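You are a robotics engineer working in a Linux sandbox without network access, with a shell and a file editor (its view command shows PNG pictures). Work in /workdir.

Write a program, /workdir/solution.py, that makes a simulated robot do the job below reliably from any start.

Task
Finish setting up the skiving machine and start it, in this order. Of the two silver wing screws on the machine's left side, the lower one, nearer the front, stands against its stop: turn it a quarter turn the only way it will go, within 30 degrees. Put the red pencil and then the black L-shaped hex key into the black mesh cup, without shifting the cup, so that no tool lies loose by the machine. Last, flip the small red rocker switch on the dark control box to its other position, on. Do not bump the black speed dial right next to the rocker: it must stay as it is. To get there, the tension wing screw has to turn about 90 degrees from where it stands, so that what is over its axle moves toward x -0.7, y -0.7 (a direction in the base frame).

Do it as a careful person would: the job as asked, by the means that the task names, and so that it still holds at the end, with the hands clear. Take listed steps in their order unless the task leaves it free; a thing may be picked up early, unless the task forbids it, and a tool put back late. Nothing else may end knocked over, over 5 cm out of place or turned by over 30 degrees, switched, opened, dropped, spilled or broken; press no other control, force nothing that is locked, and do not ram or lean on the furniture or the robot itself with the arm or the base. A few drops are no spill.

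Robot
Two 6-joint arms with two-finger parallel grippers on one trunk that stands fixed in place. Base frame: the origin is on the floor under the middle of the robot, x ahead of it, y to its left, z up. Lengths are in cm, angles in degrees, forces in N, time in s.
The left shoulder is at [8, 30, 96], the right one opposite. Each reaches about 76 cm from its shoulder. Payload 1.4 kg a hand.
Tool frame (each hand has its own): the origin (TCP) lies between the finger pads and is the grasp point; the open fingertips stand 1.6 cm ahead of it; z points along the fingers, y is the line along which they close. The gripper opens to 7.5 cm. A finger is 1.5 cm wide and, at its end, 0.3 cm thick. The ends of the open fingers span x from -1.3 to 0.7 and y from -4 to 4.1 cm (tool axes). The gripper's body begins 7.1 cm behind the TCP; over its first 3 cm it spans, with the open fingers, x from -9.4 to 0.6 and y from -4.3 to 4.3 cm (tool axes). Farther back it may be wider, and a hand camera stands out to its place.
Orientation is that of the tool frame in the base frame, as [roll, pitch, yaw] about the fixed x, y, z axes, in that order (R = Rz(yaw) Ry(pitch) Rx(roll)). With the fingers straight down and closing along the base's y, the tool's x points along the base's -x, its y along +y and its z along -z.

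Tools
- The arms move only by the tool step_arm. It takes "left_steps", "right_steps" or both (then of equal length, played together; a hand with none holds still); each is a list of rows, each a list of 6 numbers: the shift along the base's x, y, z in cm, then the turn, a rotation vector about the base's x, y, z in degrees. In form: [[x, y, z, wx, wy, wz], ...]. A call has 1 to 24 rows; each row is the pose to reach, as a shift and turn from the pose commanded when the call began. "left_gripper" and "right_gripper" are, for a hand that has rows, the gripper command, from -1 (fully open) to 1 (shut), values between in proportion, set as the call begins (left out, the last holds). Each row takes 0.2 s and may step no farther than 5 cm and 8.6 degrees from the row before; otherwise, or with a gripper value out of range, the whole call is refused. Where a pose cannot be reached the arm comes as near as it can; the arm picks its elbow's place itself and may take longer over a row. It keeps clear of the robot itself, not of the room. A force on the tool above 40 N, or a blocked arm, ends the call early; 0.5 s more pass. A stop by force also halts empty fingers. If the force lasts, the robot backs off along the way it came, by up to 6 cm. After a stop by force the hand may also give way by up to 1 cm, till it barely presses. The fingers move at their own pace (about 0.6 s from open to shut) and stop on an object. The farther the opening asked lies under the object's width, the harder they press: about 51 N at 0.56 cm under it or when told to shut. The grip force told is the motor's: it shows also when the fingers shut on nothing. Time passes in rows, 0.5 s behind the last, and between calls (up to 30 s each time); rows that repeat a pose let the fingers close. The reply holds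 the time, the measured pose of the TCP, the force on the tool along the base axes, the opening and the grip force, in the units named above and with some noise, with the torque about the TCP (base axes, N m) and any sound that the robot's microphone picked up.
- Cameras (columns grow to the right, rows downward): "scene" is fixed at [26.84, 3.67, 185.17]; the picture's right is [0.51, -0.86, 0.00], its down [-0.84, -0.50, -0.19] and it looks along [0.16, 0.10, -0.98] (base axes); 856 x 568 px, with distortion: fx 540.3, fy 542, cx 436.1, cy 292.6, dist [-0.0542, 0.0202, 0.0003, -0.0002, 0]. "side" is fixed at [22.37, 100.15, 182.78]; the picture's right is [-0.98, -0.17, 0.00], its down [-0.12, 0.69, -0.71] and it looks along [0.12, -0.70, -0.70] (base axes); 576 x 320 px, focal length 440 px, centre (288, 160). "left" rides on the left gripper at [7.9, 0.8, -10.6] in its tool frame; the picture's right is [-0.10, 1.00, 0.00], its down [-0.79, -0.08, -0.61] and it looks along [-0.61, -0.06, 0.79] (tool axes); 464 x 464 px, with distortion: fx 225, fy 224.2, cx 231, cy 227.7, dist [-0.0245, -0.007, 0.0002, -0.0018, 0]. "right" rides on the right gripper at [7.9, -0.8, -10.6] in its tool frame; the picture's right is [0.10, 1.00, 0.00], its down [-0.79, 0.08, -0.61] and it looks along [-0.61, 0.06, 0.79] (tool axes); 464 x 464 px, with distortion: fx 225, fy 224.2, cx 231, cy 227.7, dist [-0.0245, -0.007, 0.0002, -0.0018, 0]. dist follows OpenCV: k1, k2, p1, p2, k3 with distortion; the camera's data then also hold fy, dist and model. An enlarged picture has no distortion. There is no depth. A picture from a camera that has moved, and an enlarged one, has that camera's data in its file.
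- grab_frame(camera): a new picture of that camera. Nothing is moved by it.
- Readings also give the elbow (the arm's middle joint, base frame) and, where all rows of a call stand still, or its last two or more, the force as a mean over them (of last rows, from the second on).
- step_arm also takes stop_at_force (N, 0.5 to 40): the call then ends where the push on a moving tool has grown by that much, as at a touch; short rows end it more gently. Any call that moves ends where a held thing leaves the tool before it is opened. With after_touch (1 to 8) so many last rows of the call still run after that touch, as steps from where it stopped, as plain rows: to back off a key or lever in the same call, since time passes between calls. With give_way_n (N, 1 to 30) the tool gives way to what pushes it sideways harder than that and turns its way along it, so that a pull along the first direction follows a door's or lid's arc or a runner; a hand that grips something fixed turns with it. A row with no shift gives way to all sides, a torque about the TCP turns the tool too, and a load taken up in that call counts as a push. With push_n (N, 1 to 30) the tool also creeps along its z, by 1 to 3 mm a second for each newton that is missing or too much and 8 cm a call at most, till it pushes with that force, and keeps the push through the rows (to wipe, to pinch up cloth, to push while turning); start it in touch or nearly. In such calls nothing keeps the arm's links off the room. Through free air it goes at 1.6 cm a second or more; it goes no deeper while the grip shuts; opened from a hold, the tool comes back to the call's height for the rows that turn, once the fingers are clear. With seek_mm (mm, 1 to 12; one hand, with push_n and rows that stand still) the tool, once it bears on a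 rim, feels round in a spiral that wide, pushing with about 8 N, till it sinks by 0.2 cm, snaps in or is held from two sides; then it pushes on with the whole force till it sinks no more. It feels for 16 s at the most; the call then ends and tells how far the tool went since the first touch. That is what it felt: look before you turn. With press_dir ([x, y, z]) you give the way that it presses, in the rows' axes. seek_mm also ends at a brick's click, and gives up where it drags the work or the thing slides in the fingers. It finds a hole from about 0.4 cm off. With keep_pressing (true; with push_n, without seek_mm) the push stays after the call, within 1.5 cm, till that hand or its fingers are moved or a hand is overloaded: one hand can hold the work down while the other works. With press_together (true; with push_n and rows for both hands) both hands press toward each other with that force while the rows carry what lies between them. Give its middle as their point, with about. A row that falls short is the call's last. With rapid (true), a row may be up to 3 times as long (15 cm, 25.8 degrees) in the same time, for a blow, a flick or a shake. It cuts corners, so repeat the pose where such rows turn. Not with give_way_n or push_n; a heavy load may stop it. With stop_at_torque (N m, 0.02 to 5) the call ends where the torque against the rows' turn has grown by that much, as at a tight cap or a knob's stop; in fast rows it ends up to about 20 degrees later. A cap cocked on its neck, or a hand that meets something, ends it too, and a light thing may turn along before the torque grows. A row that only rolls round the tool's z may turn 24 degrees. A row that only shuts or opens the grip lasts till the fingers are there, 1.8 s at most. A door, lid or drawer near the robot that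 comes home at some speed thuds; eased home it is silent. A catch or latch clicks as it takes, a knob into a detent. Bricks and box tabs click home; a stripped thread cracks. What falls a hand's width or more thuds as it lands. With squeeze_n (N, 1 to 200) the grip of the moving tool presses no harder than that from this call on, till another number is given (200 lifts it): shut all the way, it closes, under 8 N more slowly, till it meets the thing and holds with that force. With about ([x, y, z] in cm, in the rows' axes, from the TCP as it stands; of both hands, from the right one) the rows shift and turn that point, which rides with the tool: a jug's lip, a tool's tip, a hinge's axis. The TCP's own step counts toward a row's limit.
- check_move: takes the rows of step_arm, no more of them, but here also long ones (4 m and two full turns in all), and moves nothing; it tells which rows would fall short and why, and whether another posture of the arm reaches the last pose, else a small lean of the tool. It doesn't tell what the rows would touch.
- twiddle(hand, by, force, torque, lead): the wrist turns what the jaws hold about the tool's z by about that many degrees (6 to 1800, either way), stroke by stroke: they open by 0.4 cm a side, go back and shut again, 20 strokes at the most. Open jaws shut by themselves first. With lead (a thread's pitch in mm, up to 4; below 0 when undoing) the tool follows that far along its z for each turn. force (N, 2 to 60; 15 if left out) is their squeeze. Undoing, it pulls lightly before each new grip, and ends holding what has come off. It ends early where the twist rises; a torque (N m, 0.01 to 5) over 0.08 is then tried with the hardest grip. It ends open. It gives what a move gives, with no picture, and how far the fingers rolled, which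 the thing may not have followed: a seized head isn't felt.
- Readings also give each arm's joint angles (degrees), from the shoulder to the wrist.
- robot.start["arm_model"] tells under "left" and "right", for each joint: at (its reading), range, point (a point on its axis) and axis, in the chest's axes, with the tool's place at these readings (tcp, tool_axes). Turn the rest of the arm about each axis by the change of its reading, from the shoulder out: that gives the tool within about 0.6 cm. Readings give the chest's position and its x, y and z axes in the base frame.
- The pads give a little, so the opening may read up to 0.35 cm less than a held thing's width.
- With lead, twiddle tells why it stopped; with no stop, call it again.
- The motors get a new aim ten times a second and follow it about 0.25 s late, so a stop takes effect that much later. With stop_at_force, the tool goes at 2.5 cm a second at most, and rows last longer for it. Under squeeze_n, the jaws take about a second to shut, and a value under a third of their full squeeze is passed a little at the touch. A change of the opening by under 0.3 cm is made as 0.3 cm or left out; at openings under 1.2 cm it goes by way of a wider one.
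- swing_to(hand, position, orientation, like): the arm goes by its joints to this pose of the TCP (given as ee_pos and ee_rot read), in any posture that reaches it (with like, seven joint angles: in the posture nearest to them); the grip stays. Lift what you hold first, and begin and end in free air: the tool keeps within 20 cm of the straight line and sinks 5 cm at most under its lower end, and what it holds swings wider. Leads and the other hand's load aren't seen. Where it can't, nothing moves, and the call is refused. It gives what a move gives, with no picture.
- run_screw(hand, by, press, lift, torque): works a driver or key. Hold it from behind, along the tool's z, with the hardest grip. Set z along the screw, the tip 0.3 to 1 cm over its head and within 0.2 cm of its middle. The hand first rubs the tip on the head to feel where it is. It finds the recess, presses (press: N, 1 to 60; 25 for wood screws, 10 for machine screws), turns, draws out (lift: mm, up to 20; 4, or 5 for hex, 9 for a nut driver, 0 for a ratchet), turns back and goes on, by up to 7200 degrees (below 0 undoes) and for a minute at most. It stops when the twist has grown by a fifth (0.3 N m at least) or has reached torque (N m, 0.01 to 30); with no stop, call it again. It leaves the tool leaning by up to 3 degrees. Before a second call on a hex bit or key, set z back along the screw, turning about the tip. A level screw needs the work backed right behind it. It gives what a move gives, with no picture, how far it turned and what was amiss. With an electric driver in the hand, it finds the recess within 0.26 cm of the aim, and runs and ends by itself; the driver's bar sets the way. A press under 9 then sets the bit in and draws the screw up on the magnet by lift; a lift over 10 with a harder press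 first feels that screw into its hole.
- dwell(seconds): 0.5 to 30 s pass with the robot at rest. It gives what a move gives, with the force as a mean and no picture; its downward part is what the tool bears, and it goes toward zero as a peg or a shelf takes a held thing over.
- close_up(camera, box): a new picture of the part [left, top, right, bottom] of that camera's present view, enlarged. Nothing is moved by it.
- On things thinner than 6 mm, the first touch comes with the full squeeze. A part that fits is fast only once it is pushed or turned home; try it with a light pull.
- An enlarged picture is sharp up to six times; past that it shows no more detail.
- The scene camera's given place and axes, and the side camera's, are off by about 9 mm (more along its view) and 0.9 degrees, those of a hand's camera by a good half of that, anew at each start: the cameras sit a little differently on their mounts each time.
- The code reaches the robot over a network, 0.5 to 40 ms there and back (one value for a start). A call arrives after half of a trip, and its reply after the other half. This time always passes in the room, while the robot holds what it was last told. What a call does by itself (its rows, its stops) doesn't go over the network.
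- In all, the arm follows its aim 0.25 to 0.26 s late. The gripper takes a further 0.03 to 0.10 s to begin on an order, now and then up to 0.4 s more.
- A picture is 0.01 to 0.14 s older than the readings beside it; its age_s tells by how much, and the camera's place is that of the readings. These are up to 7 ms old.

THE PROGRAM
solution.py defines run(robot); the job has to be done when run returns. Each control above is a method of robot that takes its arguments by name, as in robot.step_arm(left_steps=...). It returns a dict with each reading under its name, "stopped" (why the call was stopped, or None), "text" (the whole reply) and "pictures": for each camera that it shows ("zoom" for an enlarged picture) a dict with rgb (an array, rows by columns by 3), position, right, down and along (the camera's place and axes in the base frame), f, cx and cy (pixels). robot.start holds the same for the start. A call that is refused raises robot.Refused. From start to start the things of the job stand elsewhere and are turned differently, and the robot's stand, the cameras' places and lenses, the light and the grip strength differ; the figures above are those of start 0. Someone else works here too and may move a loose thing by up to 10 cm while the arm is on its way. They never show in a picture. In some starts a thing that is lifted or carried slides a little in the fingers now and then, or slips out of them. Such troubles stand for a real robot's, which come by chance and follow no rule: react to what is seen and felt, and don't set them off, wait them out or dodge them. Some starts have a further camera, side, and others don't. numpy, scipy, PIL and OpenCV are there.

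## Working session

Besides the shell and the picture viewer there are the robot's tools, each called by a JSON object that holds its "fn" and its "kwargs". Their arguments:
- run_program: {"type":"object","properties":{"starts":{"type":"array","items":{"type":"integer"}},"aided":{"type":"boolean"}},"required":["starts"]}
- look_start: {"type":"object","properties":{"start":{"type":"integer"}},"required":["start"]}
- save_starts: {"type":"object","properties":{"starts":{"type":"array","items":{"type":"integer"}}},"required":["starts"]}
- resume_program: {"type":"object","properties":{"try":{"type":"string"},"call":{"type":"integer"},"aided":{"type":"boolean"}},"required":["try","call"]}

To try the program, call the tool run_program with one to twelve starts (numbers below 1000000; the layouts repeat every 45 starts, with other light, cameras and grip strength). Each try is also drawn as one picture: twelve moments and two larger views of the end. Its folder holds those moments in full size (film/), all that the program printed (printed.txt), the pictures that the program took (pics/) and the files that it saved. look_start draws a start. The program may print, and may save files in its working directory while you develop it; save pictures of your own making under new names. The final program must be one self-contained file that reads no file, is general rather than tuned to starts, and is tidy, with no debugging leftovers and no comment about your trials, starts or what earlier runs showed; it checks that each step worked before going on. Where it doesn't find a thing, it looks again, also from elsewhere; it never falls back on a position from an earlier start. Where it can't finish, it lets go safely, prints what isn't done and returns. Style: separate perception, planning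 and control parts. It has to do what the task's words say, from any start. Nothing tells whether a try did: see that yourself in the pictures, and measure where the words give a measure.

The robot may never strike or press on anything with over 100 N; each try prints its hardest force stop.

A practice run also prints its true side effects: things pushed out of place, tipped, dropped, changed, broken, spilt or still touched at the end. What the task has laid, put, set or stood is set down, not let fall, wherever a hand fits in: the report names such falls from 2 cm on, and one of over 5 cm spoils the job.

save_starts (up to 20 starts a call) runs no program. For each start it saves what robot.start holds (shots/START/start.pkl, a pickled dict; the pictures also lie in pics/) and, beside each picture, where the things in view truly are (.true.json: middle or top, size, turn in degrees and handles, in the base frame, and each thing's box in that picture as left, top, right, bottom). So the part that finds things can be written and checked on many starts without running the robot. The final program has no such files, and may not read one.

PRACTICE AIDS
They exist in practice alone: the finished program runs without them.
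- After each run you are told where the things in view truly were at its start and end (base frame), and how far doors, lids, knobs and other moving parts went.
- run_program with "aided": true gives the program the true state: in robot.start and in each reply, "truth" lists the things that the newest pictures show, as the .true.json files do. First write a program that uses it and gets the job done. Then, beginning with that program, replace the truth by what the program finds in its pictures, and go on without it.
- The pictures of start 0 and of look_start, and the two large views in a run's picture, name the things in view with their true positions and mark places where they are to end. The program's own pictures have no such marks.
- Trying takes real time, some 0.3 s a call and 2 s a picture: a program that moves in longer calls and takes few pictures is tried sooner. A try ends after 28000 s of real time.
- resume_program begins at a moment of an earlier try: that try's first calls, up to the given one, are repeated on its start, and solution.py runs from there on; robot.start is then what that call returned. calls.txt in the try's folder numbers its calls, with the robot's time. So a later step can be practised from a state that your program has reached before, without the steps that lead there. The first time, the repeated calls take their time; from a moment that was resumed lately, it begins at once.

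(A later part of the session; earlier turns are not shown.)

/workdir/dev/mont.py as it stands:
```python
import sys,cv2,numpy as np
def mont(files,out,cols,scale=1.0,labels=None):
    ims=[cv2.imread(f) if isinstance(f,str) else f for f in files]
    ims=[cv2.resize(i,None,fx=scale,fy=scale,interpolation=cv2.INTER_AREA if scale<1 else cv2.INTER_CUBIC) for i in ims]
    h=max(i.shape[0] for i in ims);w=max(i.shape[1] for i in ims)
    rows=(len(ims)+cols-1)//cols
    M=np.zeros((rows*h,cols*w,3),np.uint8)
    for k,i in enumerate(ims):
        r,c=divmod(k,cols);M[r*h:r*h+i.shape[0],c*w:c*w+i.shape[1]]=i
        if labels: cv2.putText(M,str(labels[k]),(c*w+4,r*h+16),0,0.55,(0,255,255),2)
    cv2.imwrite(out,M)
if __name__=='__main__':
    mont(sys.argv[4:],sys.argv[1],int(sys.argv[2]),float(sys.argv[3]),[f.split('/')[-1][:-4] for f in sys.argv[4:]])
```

View /workdir/v/a.png

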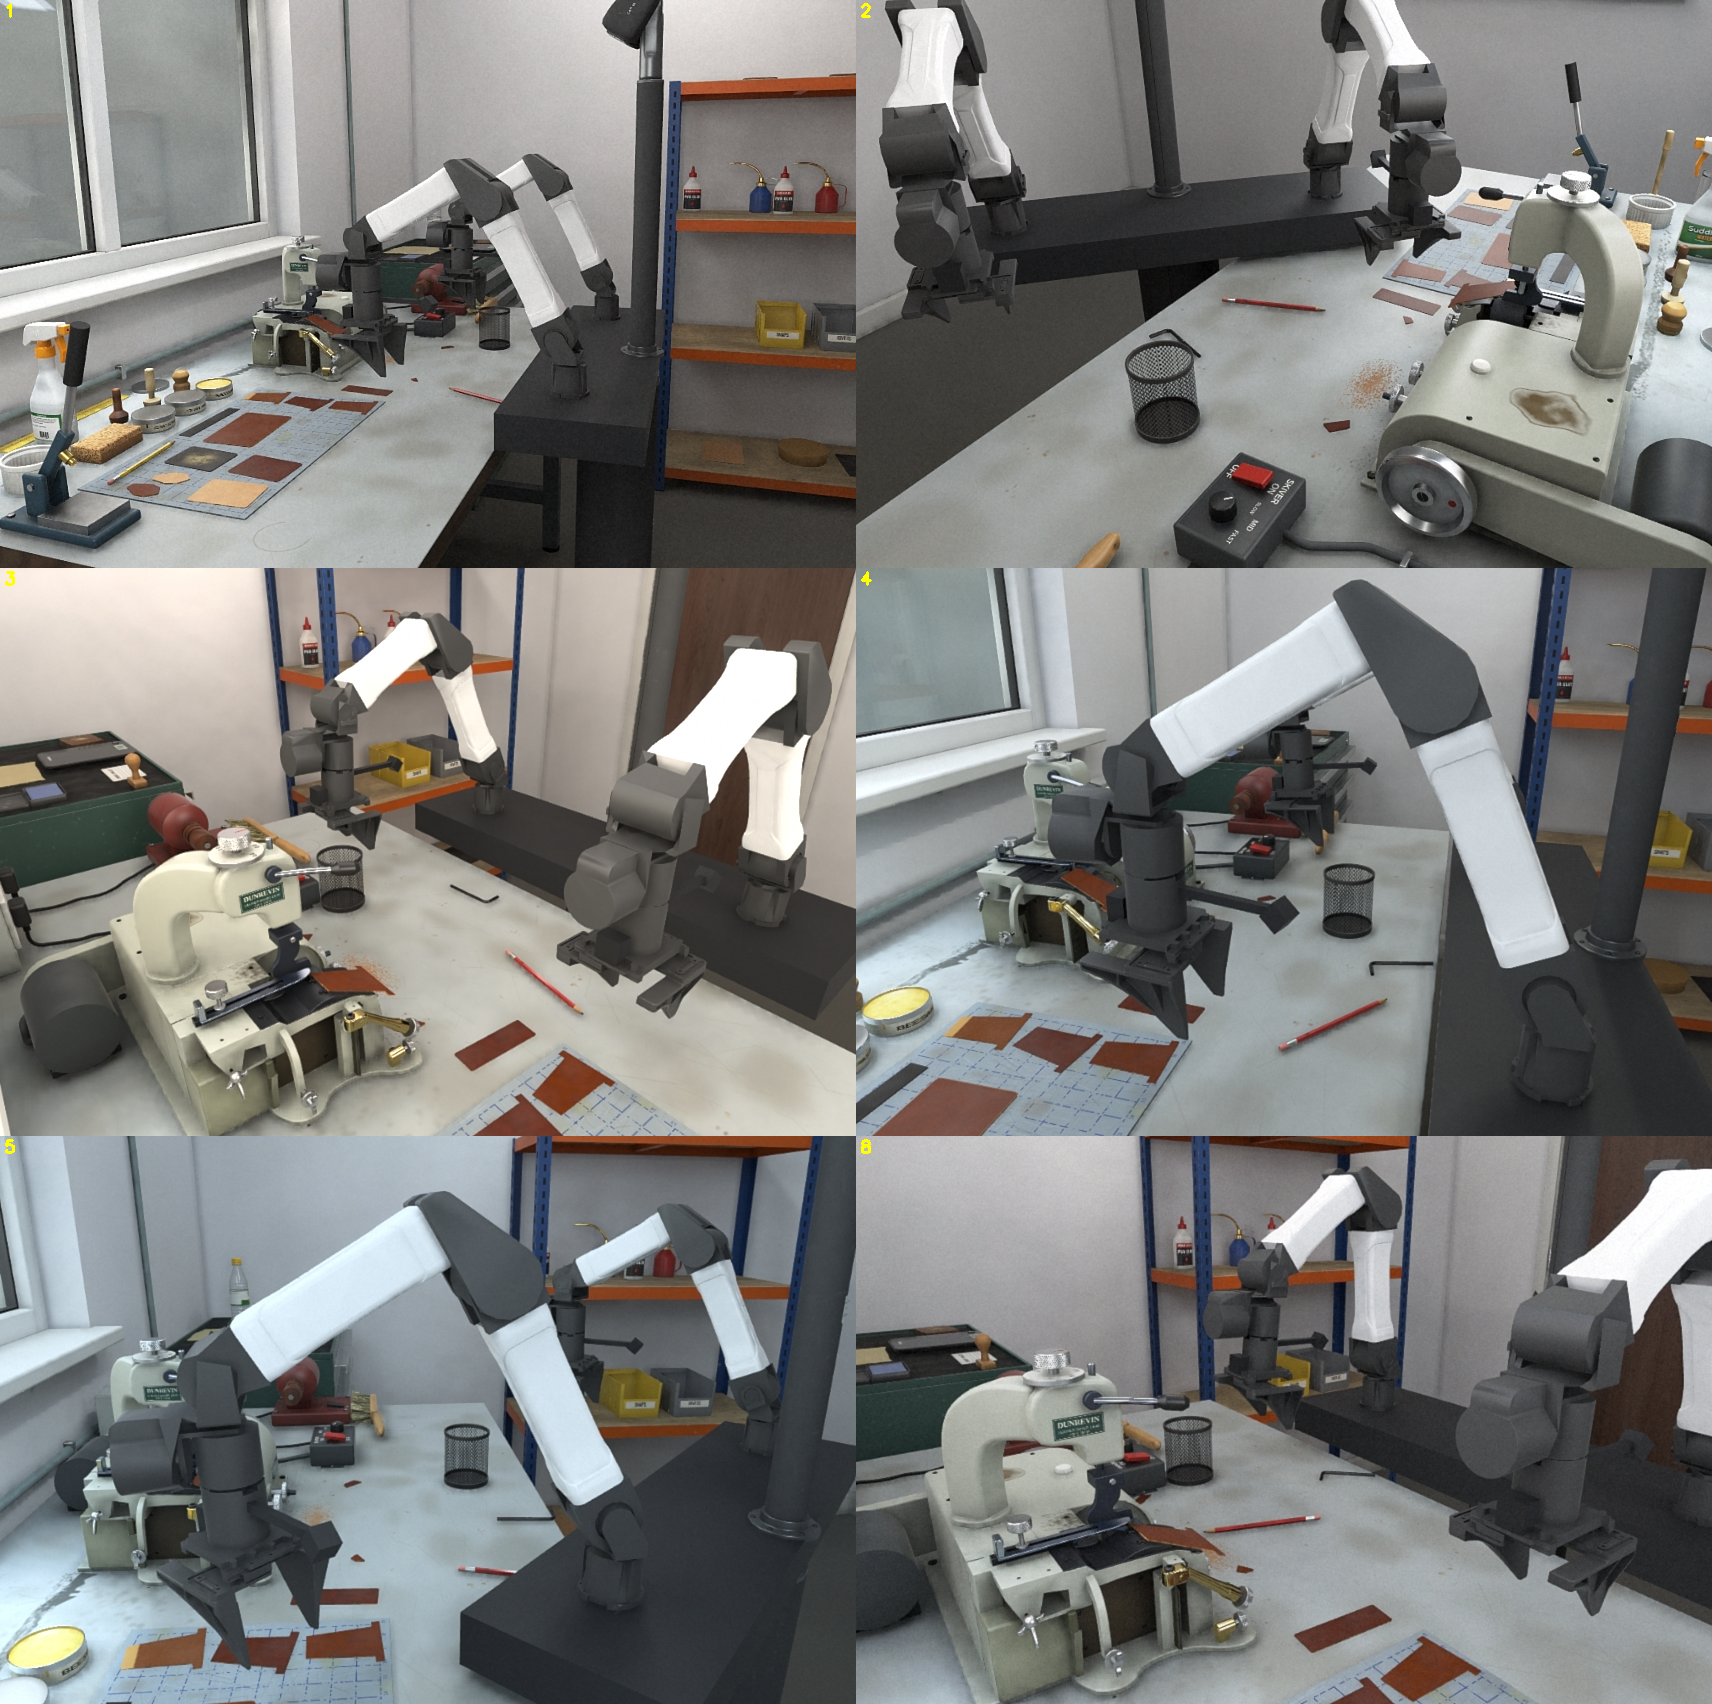

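View /workdir/v/b.png

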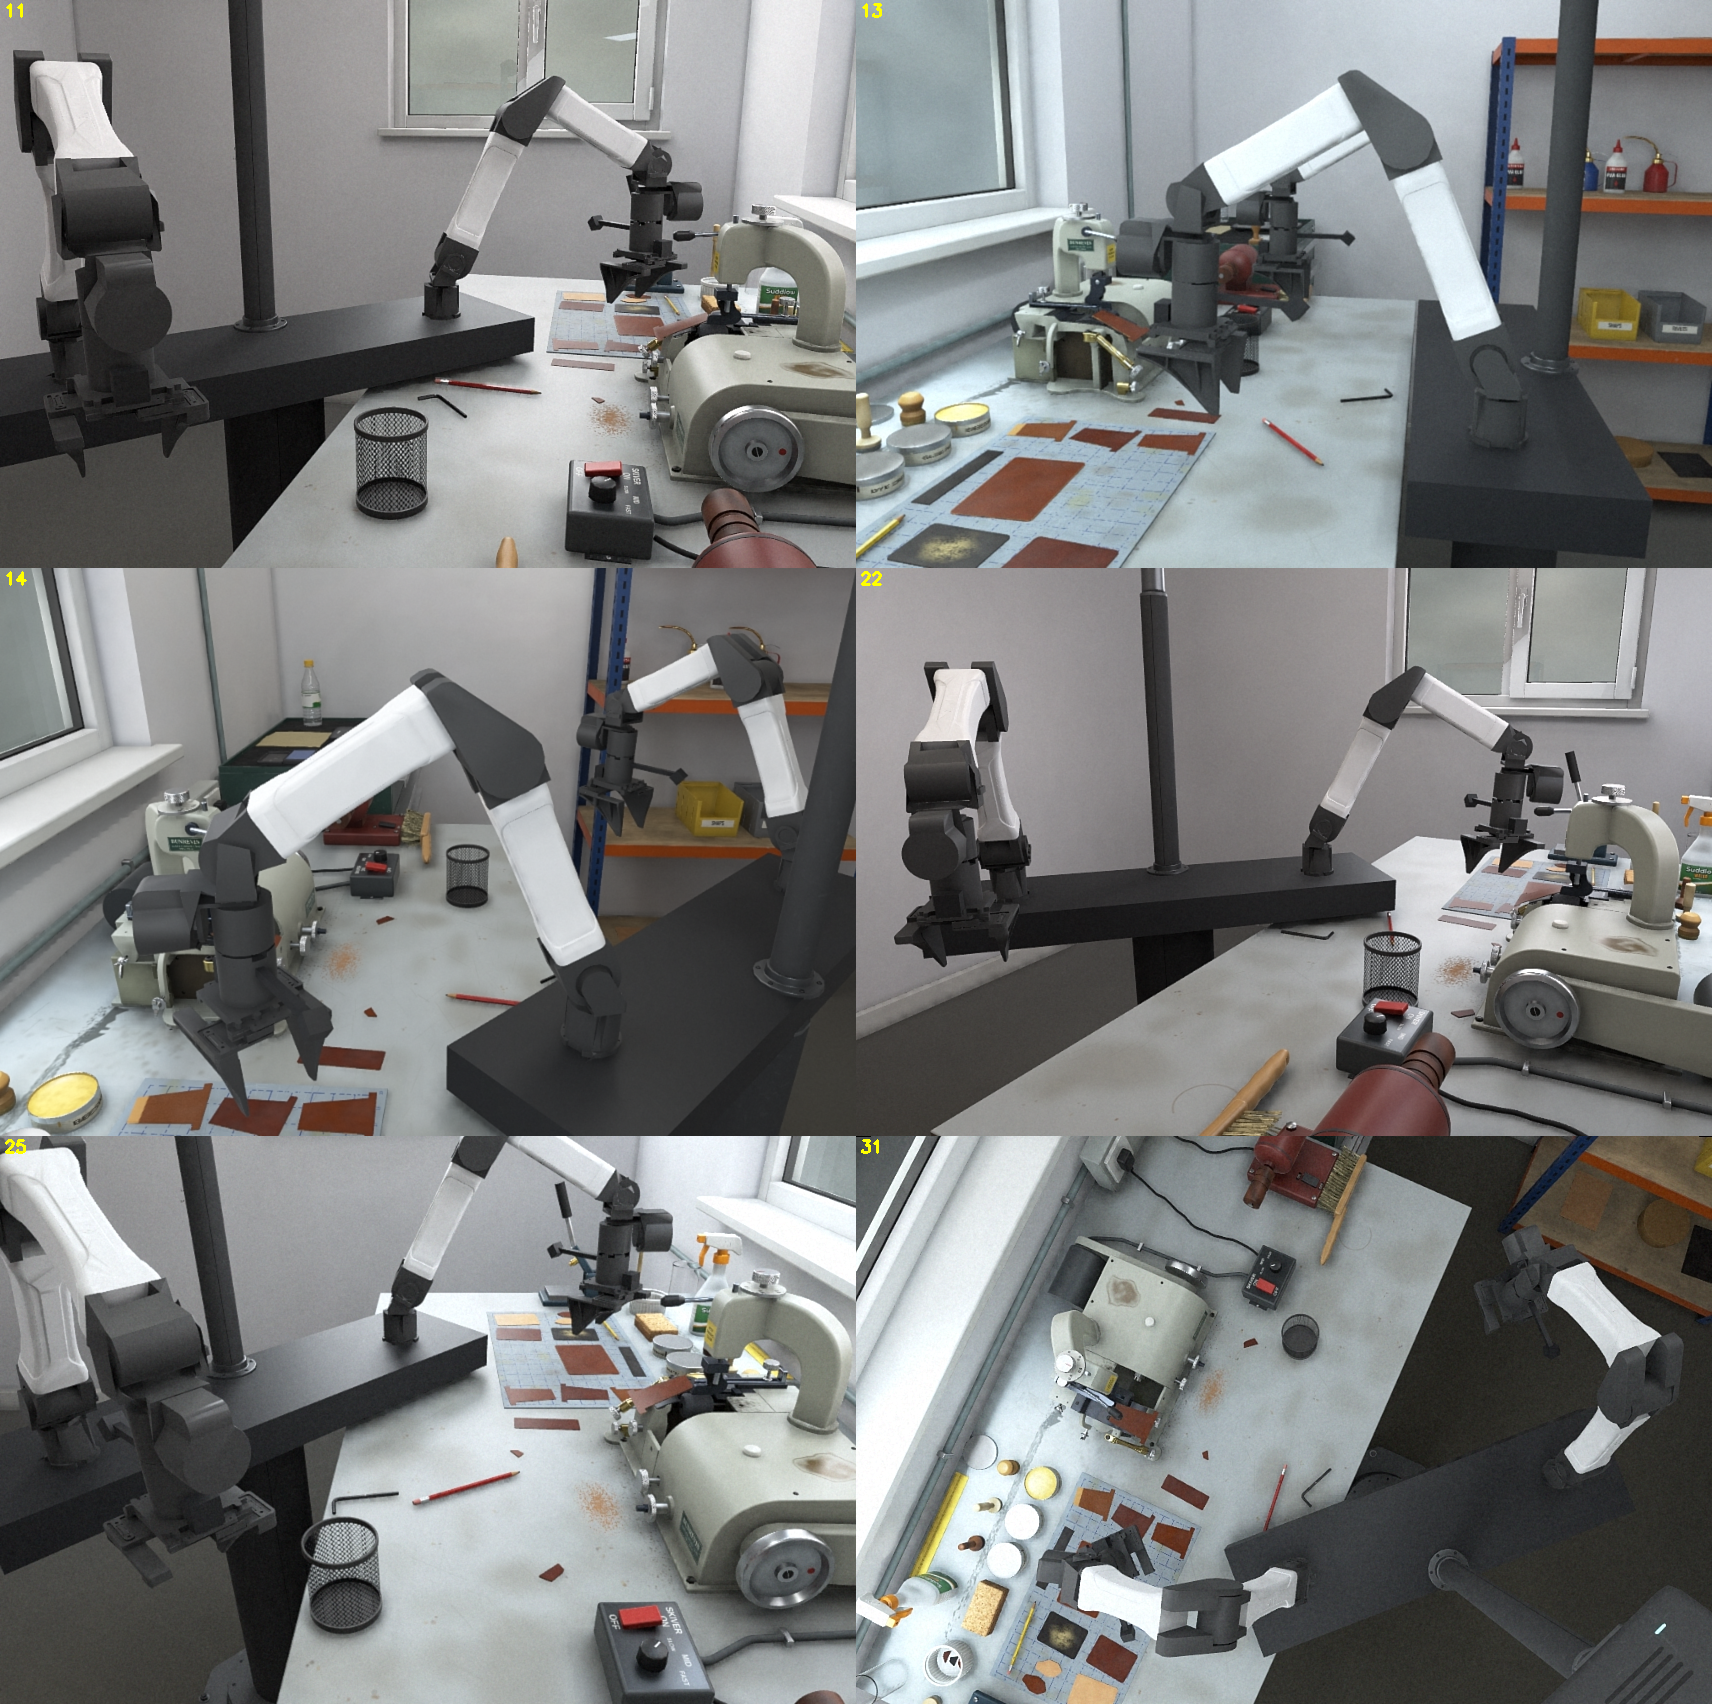

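```bash
cd /workdir; cat > solution.py <<'E'
import numpy as np, cv2
def proj(p,X):
    d=np.array(X)-p['position']
    x=d@p['right']/(d@p['along']); y=d@p['down']/(d@p['along'])
    return p['cx']+p['f']*x,p['cy']+p['f']*y, d@p['along']
def run(robot):
    T={t['name']:t for t in robot.start['truth']} if isinstance(robot.start['truth'],list) else robot.start['truth']
    print(type(robot.start['truth']), dir(robot))
    for cam in ['scene','side']:
        p=robot.start['pictures'][cam]
        for n,r in (('tension wing screw',7),('skiver switch',7)):
            if n not in T: continue
            u,v,z=proj(p,T[n]['pivot'])
            h=max(r*p['f']/z,30)
            try:
                r=robot.close_up(camera=cam,box=[int(u-h*1.5),int(v-h),int(u+h*1.5),int(v+h)])
                print(cam,n,r['text'][:300],{k:(v.shape if hasattr(v,'shape') and v.ndim>1 else v) for k,v in r['pictures']['zoom'].items()})
            except robot.Refused as e: print('ref',e)
E
```

```text
(no output)
```

{"fn": "run_program", "kwargs": {"starts": [8,1,0], "aided": true}}

```text
start 8: the program ran to its end; ended at 0 s after 4 calls; force stops 0; side effects: none; picture: runs/003_start8/film.png
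truly, at the start (base frame, cm): tension wing screw middle [75.9, 9.5, 83.3], turned to -180.0 degrees (shut -180.0, open 180.0); pencil middle [44.4, -12.9, 78.4], turned -19.0 degrees; pen pot middle [44.4, -35.7, 82.9], turned 41.0 degrees; hex key middle [22.4, -19.7, 78.2], turned -44.0 degrees; skiver switch middle [53.2, -37.3, 83.1], turned to 9.0 degrees (shut 9.0, open -9.0); speed dial middle [53.0, -42.4, 83.4], turned to -45.0 degrees (shut -45.0, open 45.0); brown leather middle [46.4, 22.8, 78.4], turned to -0.0 degrees (shut 0.0, open 80.0); tan leather pocket middle [49.5, 23.0, 78.4], turned -86.0 degrees; brown leather middle [52.5, 23.2, 78.4], turned to -0.0 degrees (shut 0.0, open 80.0); brown leather middle [56.5, 23.9, 78.4], turned to -0.0 degrees (shut 0.0, open 80.0); chestnut leather pocket middle [59.5, 23.5, 78.4], turned -97.0 degrees; chestnut trial strip middle [51.0, 12.5, 78.1], turned -94.0 degrees; brown leather middle [62.5, 23.1, 78.4], turned to -0.0 degrees (shut 0.0, open 80.0); gridded work mat middle [59.5, 43.5, 78.1], turned -90.0 degrees; chestnut leather offcut middle [55.0, -31.8, 78.1], turned -142.0 degrees; tan back panel middle [62.8, 39.5, 78.4], turned -88.0 degrees
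truly, at the end (base frame, cm): tension wing screw middle [75.9, 9.5, 83.3], turned to -180.0 degrees (shut -180.0, open 180.0); pencil middle [44.4, -12.9, 78.4], turned -19.0 degrees; pen pot middle [44.4, -35.7, 82.9], turned 41.0 degrees; hex key middle [22.4, -19.7, 78.2], turned -44.0 degrees; skiver switch middle [53.2, -37.3, 83.1], turned to 9.0 degrees (shut 9.0, open -9.0); speed dial middle [53.0, -42.4, 83.4], turned to -45.0 degrees (shut -45.0, open 45.0); brown leather middle [46.4, 22.8, 78.4], turned to -0.0 degrees (shut 0.0, open 80.0); tan leather pocket middle [49.5, 23.0, 78.4], turned -86.0 degrees; brown leather middle [52.5, 23.2, 78.4], turned to -0.0 degrees (shut 0.0, open 80.0); brown leather middle [56.5, 23.9, 78.4], turned to -0.0 degrees (shut 0.0, open 80.0); chestnut leather pocket middle [59.5, 23.5, 78.4], turned -97.0 degrees; chestnut trial strip middle [51.0, 12.5, 78.1], turned -94.0 degrees; brown leather middle [62.5, 23.1, 78.4], turned to -0.0 degrees (shut 0.0, open 80.0); gridded work mat middle [59.5, 43.5, 78.1], turned -90.0 degrees; chestnut leather offcut middle [55.0, -31.8, 78.1], turned -142.0 degrees; tan back panel middle [62.8, 39.5, 78.4], turned -88.0 degrees
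truly, parts that move: tension wing screw turns from -180 (shut) to 180 (open) degrees: -180 at the start, -180 to -180 on the way, -180 at the end; skiver switch turns from 9 (shut) to -9 (open) degrees: 9 at the start, 9 to 9 on the way, 9 at the end; speed dial turns from -45 (shut) to 45 (open) degrees: -45 at the start, -45 to -45 on the way, -45 at the end; brown leather turns from 0 (shut) to 80 (open) degrees: -0 at the start, -0 to -0 on the way, -0 at the end; brown leather turns from 0 (shut) to 80 (open) degrees: -0 at the start, -0 to -0 on the way, -0 at the end; brown leather turns from 0 (shut) to 80 (open) degrees: -0 at the start, -0 to -0 on the way, -0 at the end; brown leather turns from 0 (shut) to 80 (open) degrees: -0 at the start, -0 to -0 on the way, -0 at the end
<class 'list'> ['Refused', '__class__', '__delattr__', '__dict__', '__dir__', '__doc__', '__eq__', '__firstlineno__', '__format__', '__ge__', '__getattr__', '__getattribute__', '__getstate__', '__gt__', '__hash__', '__init__', '__init_subclass__', '__le__', '__lt__', '__module__', '__ne__', '__new__', '__reduce__', '__reduce_ex__', '__repr__', '__setattr__', '__sizeof__', '__static_attributes__', '__str__', '__subclasshook__', '__weakref__', '_answer', '_n', 'start']
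ref 590 is not a number from 0 to 568
scene skiver switch 6.73 times; it has an f, cx and cy of its own {'position': array([ 93.21,  58.83, 121.16]), 'right': array([-0.7993,  0.6009,  0.    ]), 'down': array([ 0.192 ,  0.2554, -0.9476]), 'along': array([-0.5694, -0.7574, -0.3196]), 'f': 4358.7, 'cx': 1476.0, 'cy': 126.5, 'age_s': 0.062, 'rgb': (569, 856, 3)}
side tension wing screw 5.33 times; it has an f, cx and cy of its own {'position': array([ 98.62,   6.86, 161.99]), 'right': array([-0.3178,  0.9482,  0.    ]), 'down': array([ 0.7487,  0.2509, -0.6136]), 'along': array([-0.5818, -0.195 , -0.7896]), 'f': 1620.7, 'cx': 69.3, 'cy': -533.3, 'age_s': 0.064, 'rgb': (320, 576, 3)}
side skiver switch 5.33 times; it has an f, cx and cy of its own {'position': array([ 98.62,   6.86, 161.99]), 'right': array([-0.3178,  0.9482,  0.    ]), 'down': array([ 0.7487,  0.2509, -0.6136]), 'along': array([-0.5818, -0.195 , -0.7896]), 'f': 1620.7, 'cx': 746.7, 'cy': 106.7, 'age_s': 0.094, 'rgb': (320, 576, 3)}

start 1: the program ran to its end; ended at 0 s after 4 calls; force stops 0; side effects: none; picture: runs/003_start1/film.png
truly, at the start (base frame, cm): tension wing screw middle [75.9, 14.5, 83.3], turned to -180.0 degrees (shut -180.0, open 180.0); pencil middle [26.2, 15.5, 78.4], turned -24.0 degrees; pen pot middle [33.7, -24.2, 82.9], turned -158.0 degrees; hex key middle [20.3, 0.9, 78.2], turned -101.0 degrees; skiver switch middle [53.2, -32.3, 83.1], turned to 9.0 degrees (shut 9.0, open -9.0); speed dial middle [53.0, -37.4, 83.4], turned to -45.0 degrees (shut -45.0, open 45.0); brown leather middle [46.4, 27.8, 78.4], turned to -0.0 degrees (shut 0.0, open 80.0); tan leather pocket middle [49.5, 28.0, 78.4], turned -86.0 degrees; chestnut leather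 offcut middle [45.3, -20.0, 78.1], turned -140.0 degrees; brown leather middle [52.5, 28.2, 78.4], turned to -0.0 degrees (shut 0.0, open 80.0); brown leather middle [56.5, 28.9, 78.4], turned to -0.0 degrees (shut 0.0, open 80.0); chestnut trial strip middle [51.0, 17.5, 78.1], turned -94.0 degrees; chestnut leather pocket middle [59.5, 28.5, 78.4], turned -97.0 degrees; tan leather offcut middle [43.8, 8.0, 78.1], turned -60.0 degrees; brown leather middle [62.5, 28.1, 78.4], turned to -0.0 degrees (shut 0.0, open 80.0); roller tilt knob middle [60.9, 12.3, 82.9], turned to 0.0 degrees (shut -180.0, open 180.0)
truly, at the end (base frame, cm): tension wing screw middle [75.9, 14.5, 83.3], turned to -180.0 degrees (shut -180.0, open 180.0); pencil middle [26.2, 15.5, 78.4], turned -24.0 degrees; pen pot middle [33.7, -24.2, 82.9], turned -158.0 degrees; hex key middle [20.3, 0.9, 78.2], turned -101.0 degrees; skiver switch middle [53.2, -32.3, 83.1], turned to 9.0 degrees (shut 9.0, open -9.0); speed dial middle [53.0, -37.4, 83.4], turned to -45.0 degrees (shut -45.0, open 45.0); brown leather middle [46.4, 27.8, 78.4], turned to -0.0 degrees (shut 0.0, open 80.0); tan leather pocket middle [49.5, 28.0, 78.4], turned -86.0 degrees; chestnut leather offcut middle [45.3, -20.0, 78.1], turned -140.0 degrees; brown leather middle [52.5, 28.2, 78.4], turned to -0.0 degrees (shut 0.0, open 80.0); brown leather middle [56.5, 28.9, 78.4], turned to -0.0 degrees (shut 0.0, open 80.0); chestnut trial strip middle [51.0, 17.5, 78.1], turned -94.0 degrees; chestnut leather pocket middle [59.5, 28.5, 78.4], turned -97.0 degrees; tan leather offcut middle [43.8, 8.0, 78.1], turned -60.0 degrees; brown leather middle [62.5, 28.1, 78.4], turned to -0.0 degrees (shut 0.0, open 80.0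); roller tilt knob middle [60.9, 12.3, 82.9], turned to 0.0 degrees (shut -180.0, open 180.0)
truly, parts that move: tension wing screw turns from -180 (shut) to 180 (open) degrees: -180 at the start, -180 to -180 on the way, -180 at the end; skiver switch turns from 9 (shut) to -9 (open) degrees: 9 at the start, 9 to 9 on the way, 9 at the end; speed dial turns from -45 (shut) to 45 (open) degrees: -45 at the start, -45 to -45 on the way, -45 at the end; brown leather turns from 0 (shut) to 80 (open) degrees: -0 at the start, -0 to -0 on the way, -0 at the end; brown leather turns from 0 (shut) to 80 (open) degrees: -0 at the start, -0 to -0 on the way, -0 at the end; brown leather turns from 0 (shut) to 80 (open) degrees: -0 at the start, -0 to -0 on the way, -0 at the end; brown leather turns from 0 (shut) to 80 (open) degrees: -0 at the start, -0 to -0 on the way, -0 at the end; roller tilt knob turns from -180 (shut) to 180 (open) degrees: 0 at the start, 0 to 0 on the way, 0 at the end
<class 'list'> ['Refused', '__class__', '__delattr__', '__dict__', '__dir__', '__doc__', '__eq__', '__firstlineno__', '__format__', '__ge__', '__getattr__', '__getattribute__', '__getstate__', '__gt__', '__hash__', '__init__', '__init_subclass__', '__le__', '__lt__', '__module__', '__ne__', '__new__', '__reduce__', '__reduce_ex__', '__repr__', '__setattr__', '__sizeof__', '__static_attributes__', '__str__', '__subclasshook__', '__weakref__', '_answer', '_n', 'start']
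scene tension wing screw 9.10 times; it has an f, cx and cy of its own {'position': array([-13.72, 152.63, 127.57]), 'right': array([-0.9493, -0.3143,  0.    ]), 'down': array([-0.0611,  0.1847, -0.9809]), 'along': array([ 0.3083, -0.9312, -0.1945]), 'f': 6621.4, 'cx': 2124.2, 'cy': -220.7, 'age_s': 0.049, 'rgb': (569, 856, 3)}
scene skiver switch 9.50 times; it has an f, cx and cy of its own {'position': array([-13.72, 152.63, 127.57]), 'right': array([-0.9493, -0.3143,  0.    ]), 'down': array([-0.0611,  0.1847, -0.9809]), 'along': array([ 0.3083, -0.9312, -0.1945]), 'f': 6911.7, 'cx': 619.1, 'cy': 100.5, 'age_s': 0.046, 'rgb': (569, 856, 3)}
side tension wing screw 5.33 times; it has an f, cx and cy of its own {'position': array([ 99.78,  32.01, 153.37]), 'right': array([-0.511 ,  0.8596,  0.    ]), 'down': array([ 0.5927,  0.3523, -0.7243]), 'along': array([-0.6226, -0.3701, -0.6895]), 'f': 1574.2, 'cx': 346.7, 'cy': -533.3, 'age_s': 0.05, 'rgb': (320, 576, 3)}
side skiver switch 5.33 times; it has an f, cx and cy of its own {'position': array([ 99.78,  32.01, 153.37]), 'right': array([-0.511 ,  0.8596,  0.    ]), 'down': array([ 0.5927,  0.3523, -0.7243]), 'along': array([-0.6226, -0.3701, -0.6895]), 'f': 1574.2, 'cx': 778.7, 'cy': 149.3, 'age_s': 0.036, 'rgb': (320, 576, 3)}

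start 0: the program ran to its end; ended at 0 s after 4 calls; force stops 0; side effects: none; picture: runs/003_start0/film.png
truly, at the start (base frame, cm): tension wing screw middle [57.5, 49.8, 83.3], turned to -180.0 degrees (shut -180.0, open 180.0); pencil middle [30.2, 19.0, 78.4], turned -52.0 degrees; pen pot middle [58.3, -9.8, 82.9], turned 157.0 degrees; hex key middle [38.7, 3.9, 78.2], turned 4.0 degrees; skiver switch middle [74.6, 0.6, 83.1], turned to 9.0 degrees (shut 9.0, open -9.0); speed dial middle [78.1, -3.1, 83.4], turned to -45.0 degrees (shut -45.0, open 45.0); chestnut trial strip middle [37.8, 34.3, 78.1], turned -49.0 degrees; tan leather offcut middle [42.9, 25.9, 78.1], turned -15.0 degrees; roller tilt knob middle [48.5, 37.6, 82.9], turned to 0.0 degrees (shut -180.0, open 180.0); brown leather middle [53.6, 35.3, 87.9], turned to 0.6 degrees (shut 0.0, open 80.0); small knurled knob middle [54.2, 33.5, 83.9], turned to 0.0 degrees (shut -180.0, open 180.0); tan leather pocket middle [55.6, 37.3, 89.2], turned -45.0 degrees; tan leather pocket middle [29.3, 40.7, 78.4], turned -41.0 degrees; brown leather middle [27.3, 38.3, 78.4], turned to -0.0 degrees (shut 0.0, open 80.0); brown leather middle [31.3, 42.9, 78.4], turned to -0.0 degrees (shut 0.0, open 80.0); brown leather middle [57.5, 39.2, 90.4], turned to -0.5 degrees (shut 0.0, open 80.0)
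truly, at the end (base frame, cm): tension wing screw middle [57.5, 49.8, 83.3], turned to -180.0 degrees (shut -180.0, open 180.0); pencil middle [30.2, 19.0, 78.4], turned -52.0 degrees; pen pot middle [58.3, -9.8, 82.9], turned 157.0 degrees; hex key middle [38.7, 3.9, 78.2], turned 4.0 degrees; skiver switch middle [74.6, 0.6, 83.1], turned to 9.0 degrees (shut 9.0, open -9.0); speed dial middle [78.1, -3.1, 83.4], turned to -45.0 degrees (shut -45.0, open 45.0); chestnut trial strip middle [37.8, 34.3, 78.1], turned -49.0 degrees; tan leather offcut middle [42.9, 25.9, 78.1], turned -15.0 degrees; roller tilt knob middle [48.5, 37.6, 82.9], turned to 0.0 degrees (shut -180.0, open 180.0); brown leather middle [53.6, 35.3, 87.9], turned to 0.6 degrees (shut 0.0, open 80.0); small knurled knob middle [54.2, 33.5, 83.9], turned to 0.0 degrees (shut -180.0, open 180.0); tan leather pocket middle [55.6, 37.3, 89.2], turned -45.0 degrees; tan leather pocket middle [29.3, 40.7, 78.4], turned -41.0 degrees; brown leather middle [27.3, 38.3, 78.4], turned to -0.0 degrees (shut 0.0, open 80.0); brown leather middle [31.3, 42.9, 78.4], turned to -0.0 degrees (shut 0.0, open 80.0); brown leather middle [57.5, 39.2, 90.4], turned to -0.5 degrees (shut 0.0, open 80.0)
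truly, parts that move: tension wing screw turns from -180 (shut) to 180 (open) degrees: -180 at the start, -180 to -180 on the way, -180 at the end; skiver switch turns from 9 (shut) to -9 (open) degrees: 9 at the start, 9 to 9 on the way, 9 at the end; speed dial turns from -45 (shut) to 45 (open) degrees: -45 at the start, -45 to -45 on the way, -45 at the end; roller tilt knob turns from -180 (shut) to 180 (open) degrees: 0 at the start, 0 to 0 on the way, 0 at the end; brown leather turns from 0 (shut) to 80 (open) degrees: 0.6 at the start, 0.6 to 0.6 on the way, 0.6 at the end; small knurled knob turns from -180 (shut) to 180 (open) degrees: 0 at the start, 0 to 0 on the way, 0 at the end; brown leather turns from 0 (shut) to 80 (open) degrees: -0 at the start, -0 to -0 on the way, -0 at the end; brown leather turns from 0 (shut) to 80 (open) degrees: -0 at the start, -0 to -0 on the way, -0 at the end
<class 'list'> ['Refused', '__class__', '__delattr__', '__dict__', '__dir__', '__doc__', '__eq__', '__firstlineno__', '__format__', '__ge__', '__getattr__', '__getattribute__', '__getstate__', '__gt__', '__hash__', '__init__', '__init_subclass__', '__le__', '__lt__', '__module__', '__ne__', '__new__', '__reduce__', '__reduce_ex__', '__repr__', '__setattr__', '__sizeof__', '__static_attributes__', '__str__', '__subclasshook__', '__weakref__', '_answer', '_n', 'start']
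scene tension wing screw 8.08 times; it has an f, cx and cy of its own {'position': array([ 26.84,   3.67, 185.17]), 'right': array([ 0.514 , -0.8578,  0.    ]), 'down': array([-0.842 , -0.5045, -0.191 ]), 'along': array([ 0.1639,  0.0982, -0.9816]), 'f': 4364.6, 'cx': 1406.5, 'cy': 1470.3, 'age_s': 0.075, 'rgb': (569, 856, 3)}
scene skiver switch 8.02 times; it has an f, cx and cy of its own {'position': array([ 26.84,   3.67, 185.17]), 'right': array([ 0.514 , -0.8578,  0.    ]), 'down': array([-0.842 , -0.5045, -0.191 ]), 'along': array([ 0.1639,  0.0982, -0.9816]), 'f': 4333.3, 'cx': -666.3, 'cy': 1062.1, 'age_s': 0.072, 'rgb': (569, 856, 3)}
side tension wing screw 5.33 times; it has an f, cx and cy of its own {'position': array([ 22.37, 100.15, 182.78]), 'right': array([-0.9847, -0.1745,  0.    ]), 'down': array([-0.1226,  0.6919, -0.7115]), 'along': array([ 0.1242, -0.7006, -0.7027]), 'f': 2344.5, 'cx': 837.3, 'cy': -522.7, 'age_s': 0.082, 'rgb': (320, 576, 3)}
side skiver switch 5.33 times; it has an f, cx and cy of its own {'position': array([ 22.37, 100.15, 182.78]), 'right': array([-0.9847, -0.1745,  0.    ]), 'down': array([-0.1226,  0.6919, -0.7115]), 'along': array([ 0.1242, -0.7006, -0.7027]), 'f': 2344.5, 'cx': 837.3, 'cy': 229.3, 'age_s': 0.069, 'rgb': (320, 576, 3)}
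```

```bash
cd /workdir; ls runs/003_start8 runs/003_start8/pics runs/003_start1/pics runs/003_start0/pics | tr '\n' ' '; python3 dev/mont.py v/a.png 2 1.0 runs/003_start1/pics/001_*.png runs/003_start0/pics/001_*.png runs/003_start0/pics/003_*.png runs/003_start0/pics/002_*.png
```

```text
runs/003_start0/pics: 000_left.json 000_left.png 000_right.json 000_right.png 000_scene.json 000_scene.png 000_side.json 000_side.png 001_zoom.json 001_zoom.png 002_zoom.json 002_zoom.png 003_zoom.json 003_zoom.png 004_zoom.json 004_zoom.png  runs/003_start1/pics: 000_left.json 000_left.png 000_right.json 000_right.png 000_scene.json 000_scene.png 000_side.json 000_side.png 001_zoom.json 001_zoom.png 002_zoom.json 002_zoom.png 003_zoom.json 003_zoom.png 004_zoom.json 004_zoom.png  runs/003_start8: calls.txt film film.png pics printed.txt solution.py  runs/003_start8/pics: 000_left.json 000_left.png 000_right.json 000_right.png 000_scene.json 000_scene.png 000_side.json 000_side.png 001_zoom.json 001_zoom.png 002_zoom.json 002_zoom.png 003_zoom.json 003_zoom.png 
```

View /workdir/v/a.png

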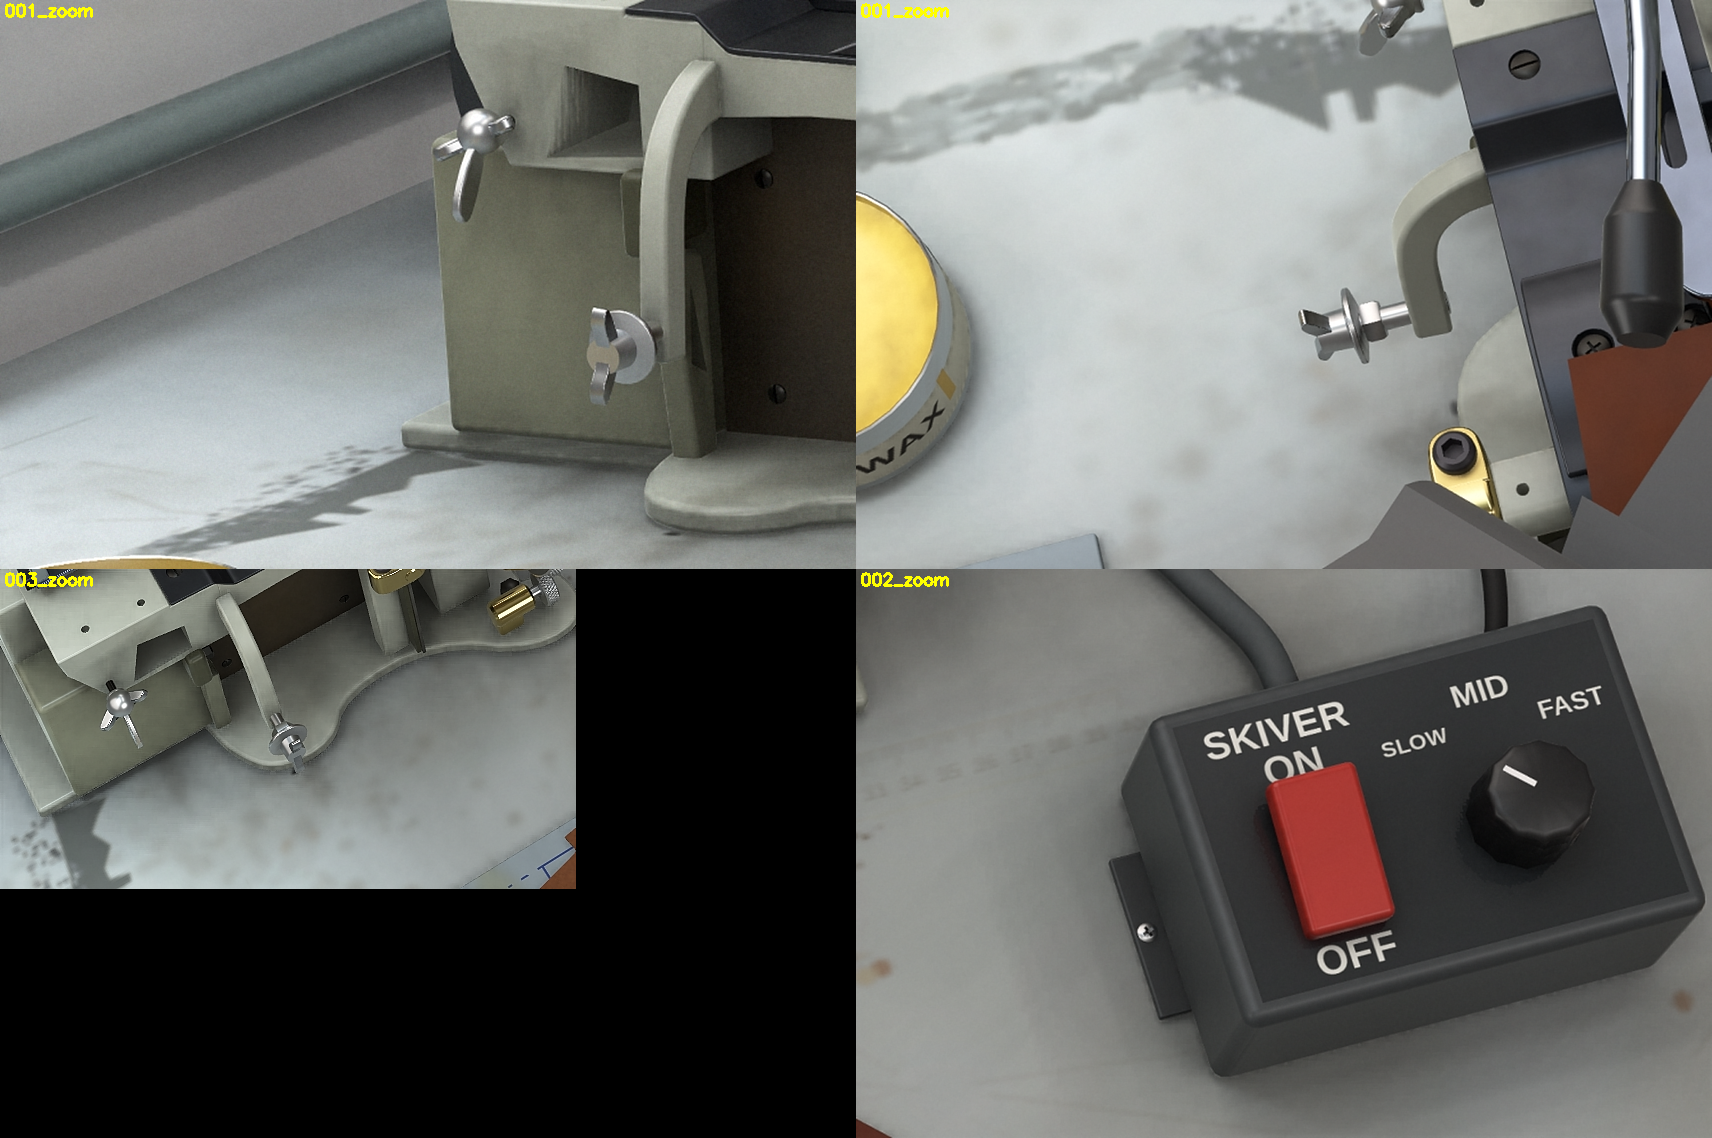

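```bash
cd /workdir; cat > dev/kin.py <<'E'
import numpy as np, cv2
from scipy.spatial.transform import Rotation as Rot
RAD=np.pi/180
def rx(a):
    c,s=np.cos(a*RAD),np.sin(a*RAD); return np.array([[1,0,0],[0,c,-s],[0,s,c]])
def ry(a):
    c,s=np.cos(a*RAD),np.sin(a*RAD); return np.array([[c,0,s],[0,1,0],[-s,0,c]])
def rz(a):
    c,s=np.cos(a*RAD),np.sin(a*RAD); return np.array([[c,-s,0],[s,c,0],[0,0,1]])
def T(R=np.eye(3),p=(0,0,0)):
    M=np.eye(4);M[:3,:3]=R;M[:3,3]=p;return M
def inv(M): return T(M[:3,:3].T,-M[:3,:3].T@M[:3,3])
def app(M,P): return np.asarray(P,float)@M[:3,:3].T+M[:3,3]
def rv(R): return Rot.from_matrix(R).as_rotvec(degrees=True)
def vr(v): return Rot.from_rotvec(v,degrees=True).as_matrix()
def tool_R(az,pitch,roll):
    "fingers point along azimuth az, pitch below level; roll 0 has the camera underneath"
    return rz(az)@ry(90+pitch)@rz(roll)
L1,L2,OFF,L3,L4,CR=26.4,25.22,13.76,7.4,16.63,4.4
LIM=np.array([[-148,173],[-88,118],[2,175],[-88,88],[2,178],[-118,118]],float)
def frames(hand,q):
    s=1 if hand=='left' else -1
    F0=T(rz(-s*q[0]),(6,30*s,96))
    F1=F0@T(ry(q[1]),(2,0,0))
    F2=F1@T(ry(q[2]),(0,0,L1))
    F3=F2@T(ry(q[3]),(-L2*np.sin(OFF*RAD),0,L2*np.cos(OFF*RAD)))
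    F4=F3@T(rx(-s*(q[4]-90)),(0,0,L3))
    F5=F4@T(rz(-s*q[5]))@T(p=(CR,0,L4))
    return [F0,F1,F2,F3,F4,F5]
def fk(hand,q): return frames(hand,q)[-1]
def ik(hand,M,margin=0):
    s=1 if hand=='left' else -1
    W=app(M,(-CR,0,-L4))-(6,30*s,96)
    yaw=np.degrees(np.arctan2(W[1],W[0]))
    R=rz(-yaw)@M[:3,:3]; z=R[:,2]
    lat=np.degrees(np.arcsin(np.clip(z[1],-1,1)))
    tot=np.degrees(np.arctan2(z[0],z[2]))%360
    Q=(ry(tot)@rx(-lat)).T@R
    roll=np.degrees(np.arctan2(Q[1,0],Q[0,0]))
    a=np.hypot(W[0],W[1])-2-L3*np.sin(tot*RAD); b=W[2]-L3*np.cos(tot*RAD)
    c=(a*a+b*b-L1*L1-L2*L2)/(2*L1*L2)
    if abs(c)>1: return None
    e=np.degrees(np.arccos(c))
    q1=np.degrees(np.arctan2(a,b)-np.arctan2(L2*np.sin(e*RAD),L1+L2*np.cos(e*RAD)))
    q=np.array([-s*yaw,q1,e+OFF,tot-q1-e-OFF,90+s*lat,-s*roll])
    if np.any(q<LIM[:,0]+margin) or np.any(q>LIM[:,1]-margin): return None
    return q
def pose_of(r,hand): return T(Rot.from_euler('xyz',r[hand+'_ee_rot'],degrees=True).as_matrix(),r[hand+'_ee_pos'])
def joints_of(r,hand): return np.array(r[hand+'_joint angles'])[[0,1,3,4,5,6]]
def cam_pose(p): return T(np.c_[p['right'],p['down'],p['along']],p['position'])
def cam_K(p): return np.array([[p['f'],0,p['cx']],[0,p.get('fy',p['f']),p['cy']],[0,0,1.]]),np.array(p.get('dist',np.zeros(5)),float)
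def project(p,X,C=None):
    C=cam_pose(p) if C is None else C
    K,d=cam_K(p); Y=app(inv(C),np.atleast_2d(X))
    return cv2.projectPoints(Y,np.zeros(3),np.zeros(3),K,d)[0][:,0]
E
python3 - <<'E'
import sys; sys.path.insert(0,'/workdir/dev')
from kin import *
import pickle
for s in [0,5,11,25]:
    st=pickle.load(open(f'/workdir/shots/{s}/start.pkl','rb'))
    for h in ['left','right']:
        q=np.array(st['arm_model'][h]['at'])[[0,1,3,4,5,6]]
        M=pose_of(st,h);F=fk(h,q)
        print(s,h,q,np.round(F[:3,3]-M[:3,3],2),np.round(rv(F[:3,:3]@M[:3,:3].T),2),np.round(ik(h,M)-q,2))
        C=inv(F)@cam_pose(st['pictures'][h]); print('   cam',np.round(C[:3,3],2),np.round(C[:3,:3].T,3).tolist(), st['pictures'][h]['cx'],st['pictures'][h]['cy'])
E
```

```text
0 left [ 0.33 26.2  91.95 61.85 90.46 -0.23] [-0.01 -0.01  0.  ] [-0.04  0.    0.04] [ 0.    0.01 -0.01  0.    0.04 -0.04]
   cam [  7.9    0.83 -10.68] [[-0.098, 0.995, -0.002], [-0.786, -0.078, -0.613], [-0.611, -0.059, 0.79]] 231.0 227.7
0 right [-0.26 26.73 92.12 60.56 89.61 -0.23] [ 0.01  0.   -0.02] [-0.01  0.01 -0.03] [-0.   -0.05  0.02  0.02 -0.01 -0.03]
   cam [  7.8   -0.79 -10.72] [[0.097, 0.995, -0.001], [-0.786, 0.076, -0.614], [-0.611, 0.06, 0.79]] 231.0 227.7
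5 left [-52.39  26.78  93.88  59.38  90.66 -52.19] [ 0.   -0.01 -0.  ] [-0.03 -0.05  0.  ] [ 0.01  0.02 -0.02  0.01  0.06  0.01]
   cam [  7.98   0.81 -10.67] [[-0.099, 0.995, -0.001], [-0.787, -0.079, -0.612], [-0.609, -0.06, 0.791]] 231.0 227.7
5 right [ 0.23 26.7  93.33 59.81 89.73 -0.21] [-0. -0. -0.] [-0.03  0.04  0.04] [-0.01 -0.04  0.04 -0.04 -0.03  0.03]
   cam [  7.99  -0.64 -10.74] [[0.096, 0.995, -0.001], [-0.787, 0.075, -0.613], [-0.61, 0.06, 0.79]] 231.0 227.7
11 left [-60.99  23.42  96.71  58.47  90.36 -60.77] [-0.   -0.02  0.02] [-0.    0.03  0.02] [-0.02  0.02  0.   -0.04 -0.03 -0.04]
   cam [  7.91   0.8  -10.66] [[-0.096, 0.995, 0.0], [-0.788, -0.076, -0.612], [-0.609, -0.059, 0.791]] 231.0 227.7
11 right [-0.24 26.8  93.26 59.84 89.66 -0.23] [-0.01 -0.01 -0.01] [ 0.04 -0.   -0.01] [ 0.03  0.01 -0.05  0.03  0.04  0.02]
   cam [  7.84  -0.79 -10.69] [[0.099, 0.995, 0.0], [-0.788, 0.079, -0.611], [-0.608, 0.06, 0.791]] 231.0 227.7
25 left [-43.04  27.16  92.26  59.97  90.49 -42.85] [-0.02  0.01  0.  ] [-0.03 -0.01 -0.01] [ 0.04  0.02 -0.02 -0.01  0.03  0.05]
   cam [  7.98   0.79 -10.67] [[-0.098, 0.995, -0.001], [-0.787, -0.078, -0.612], [-0.609, -0.06, 0.791]] 231.0 227.7
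25 right [ 0.3  26.85 93.32 60.02 90.27 -0.29] [ 0.01 -0.   -0.01] [ 0.03 -0.01 -0.01] [ 0.02 -0.01  0.    0.02  0.03  0.01]
   cam [  7.98  -0.65 -10.69] [[0.097, 0.995, -0.001], [-0.787, 0.077, -0.612], [-0.609, 0.06, 0.791]] 231.0 227.7
```

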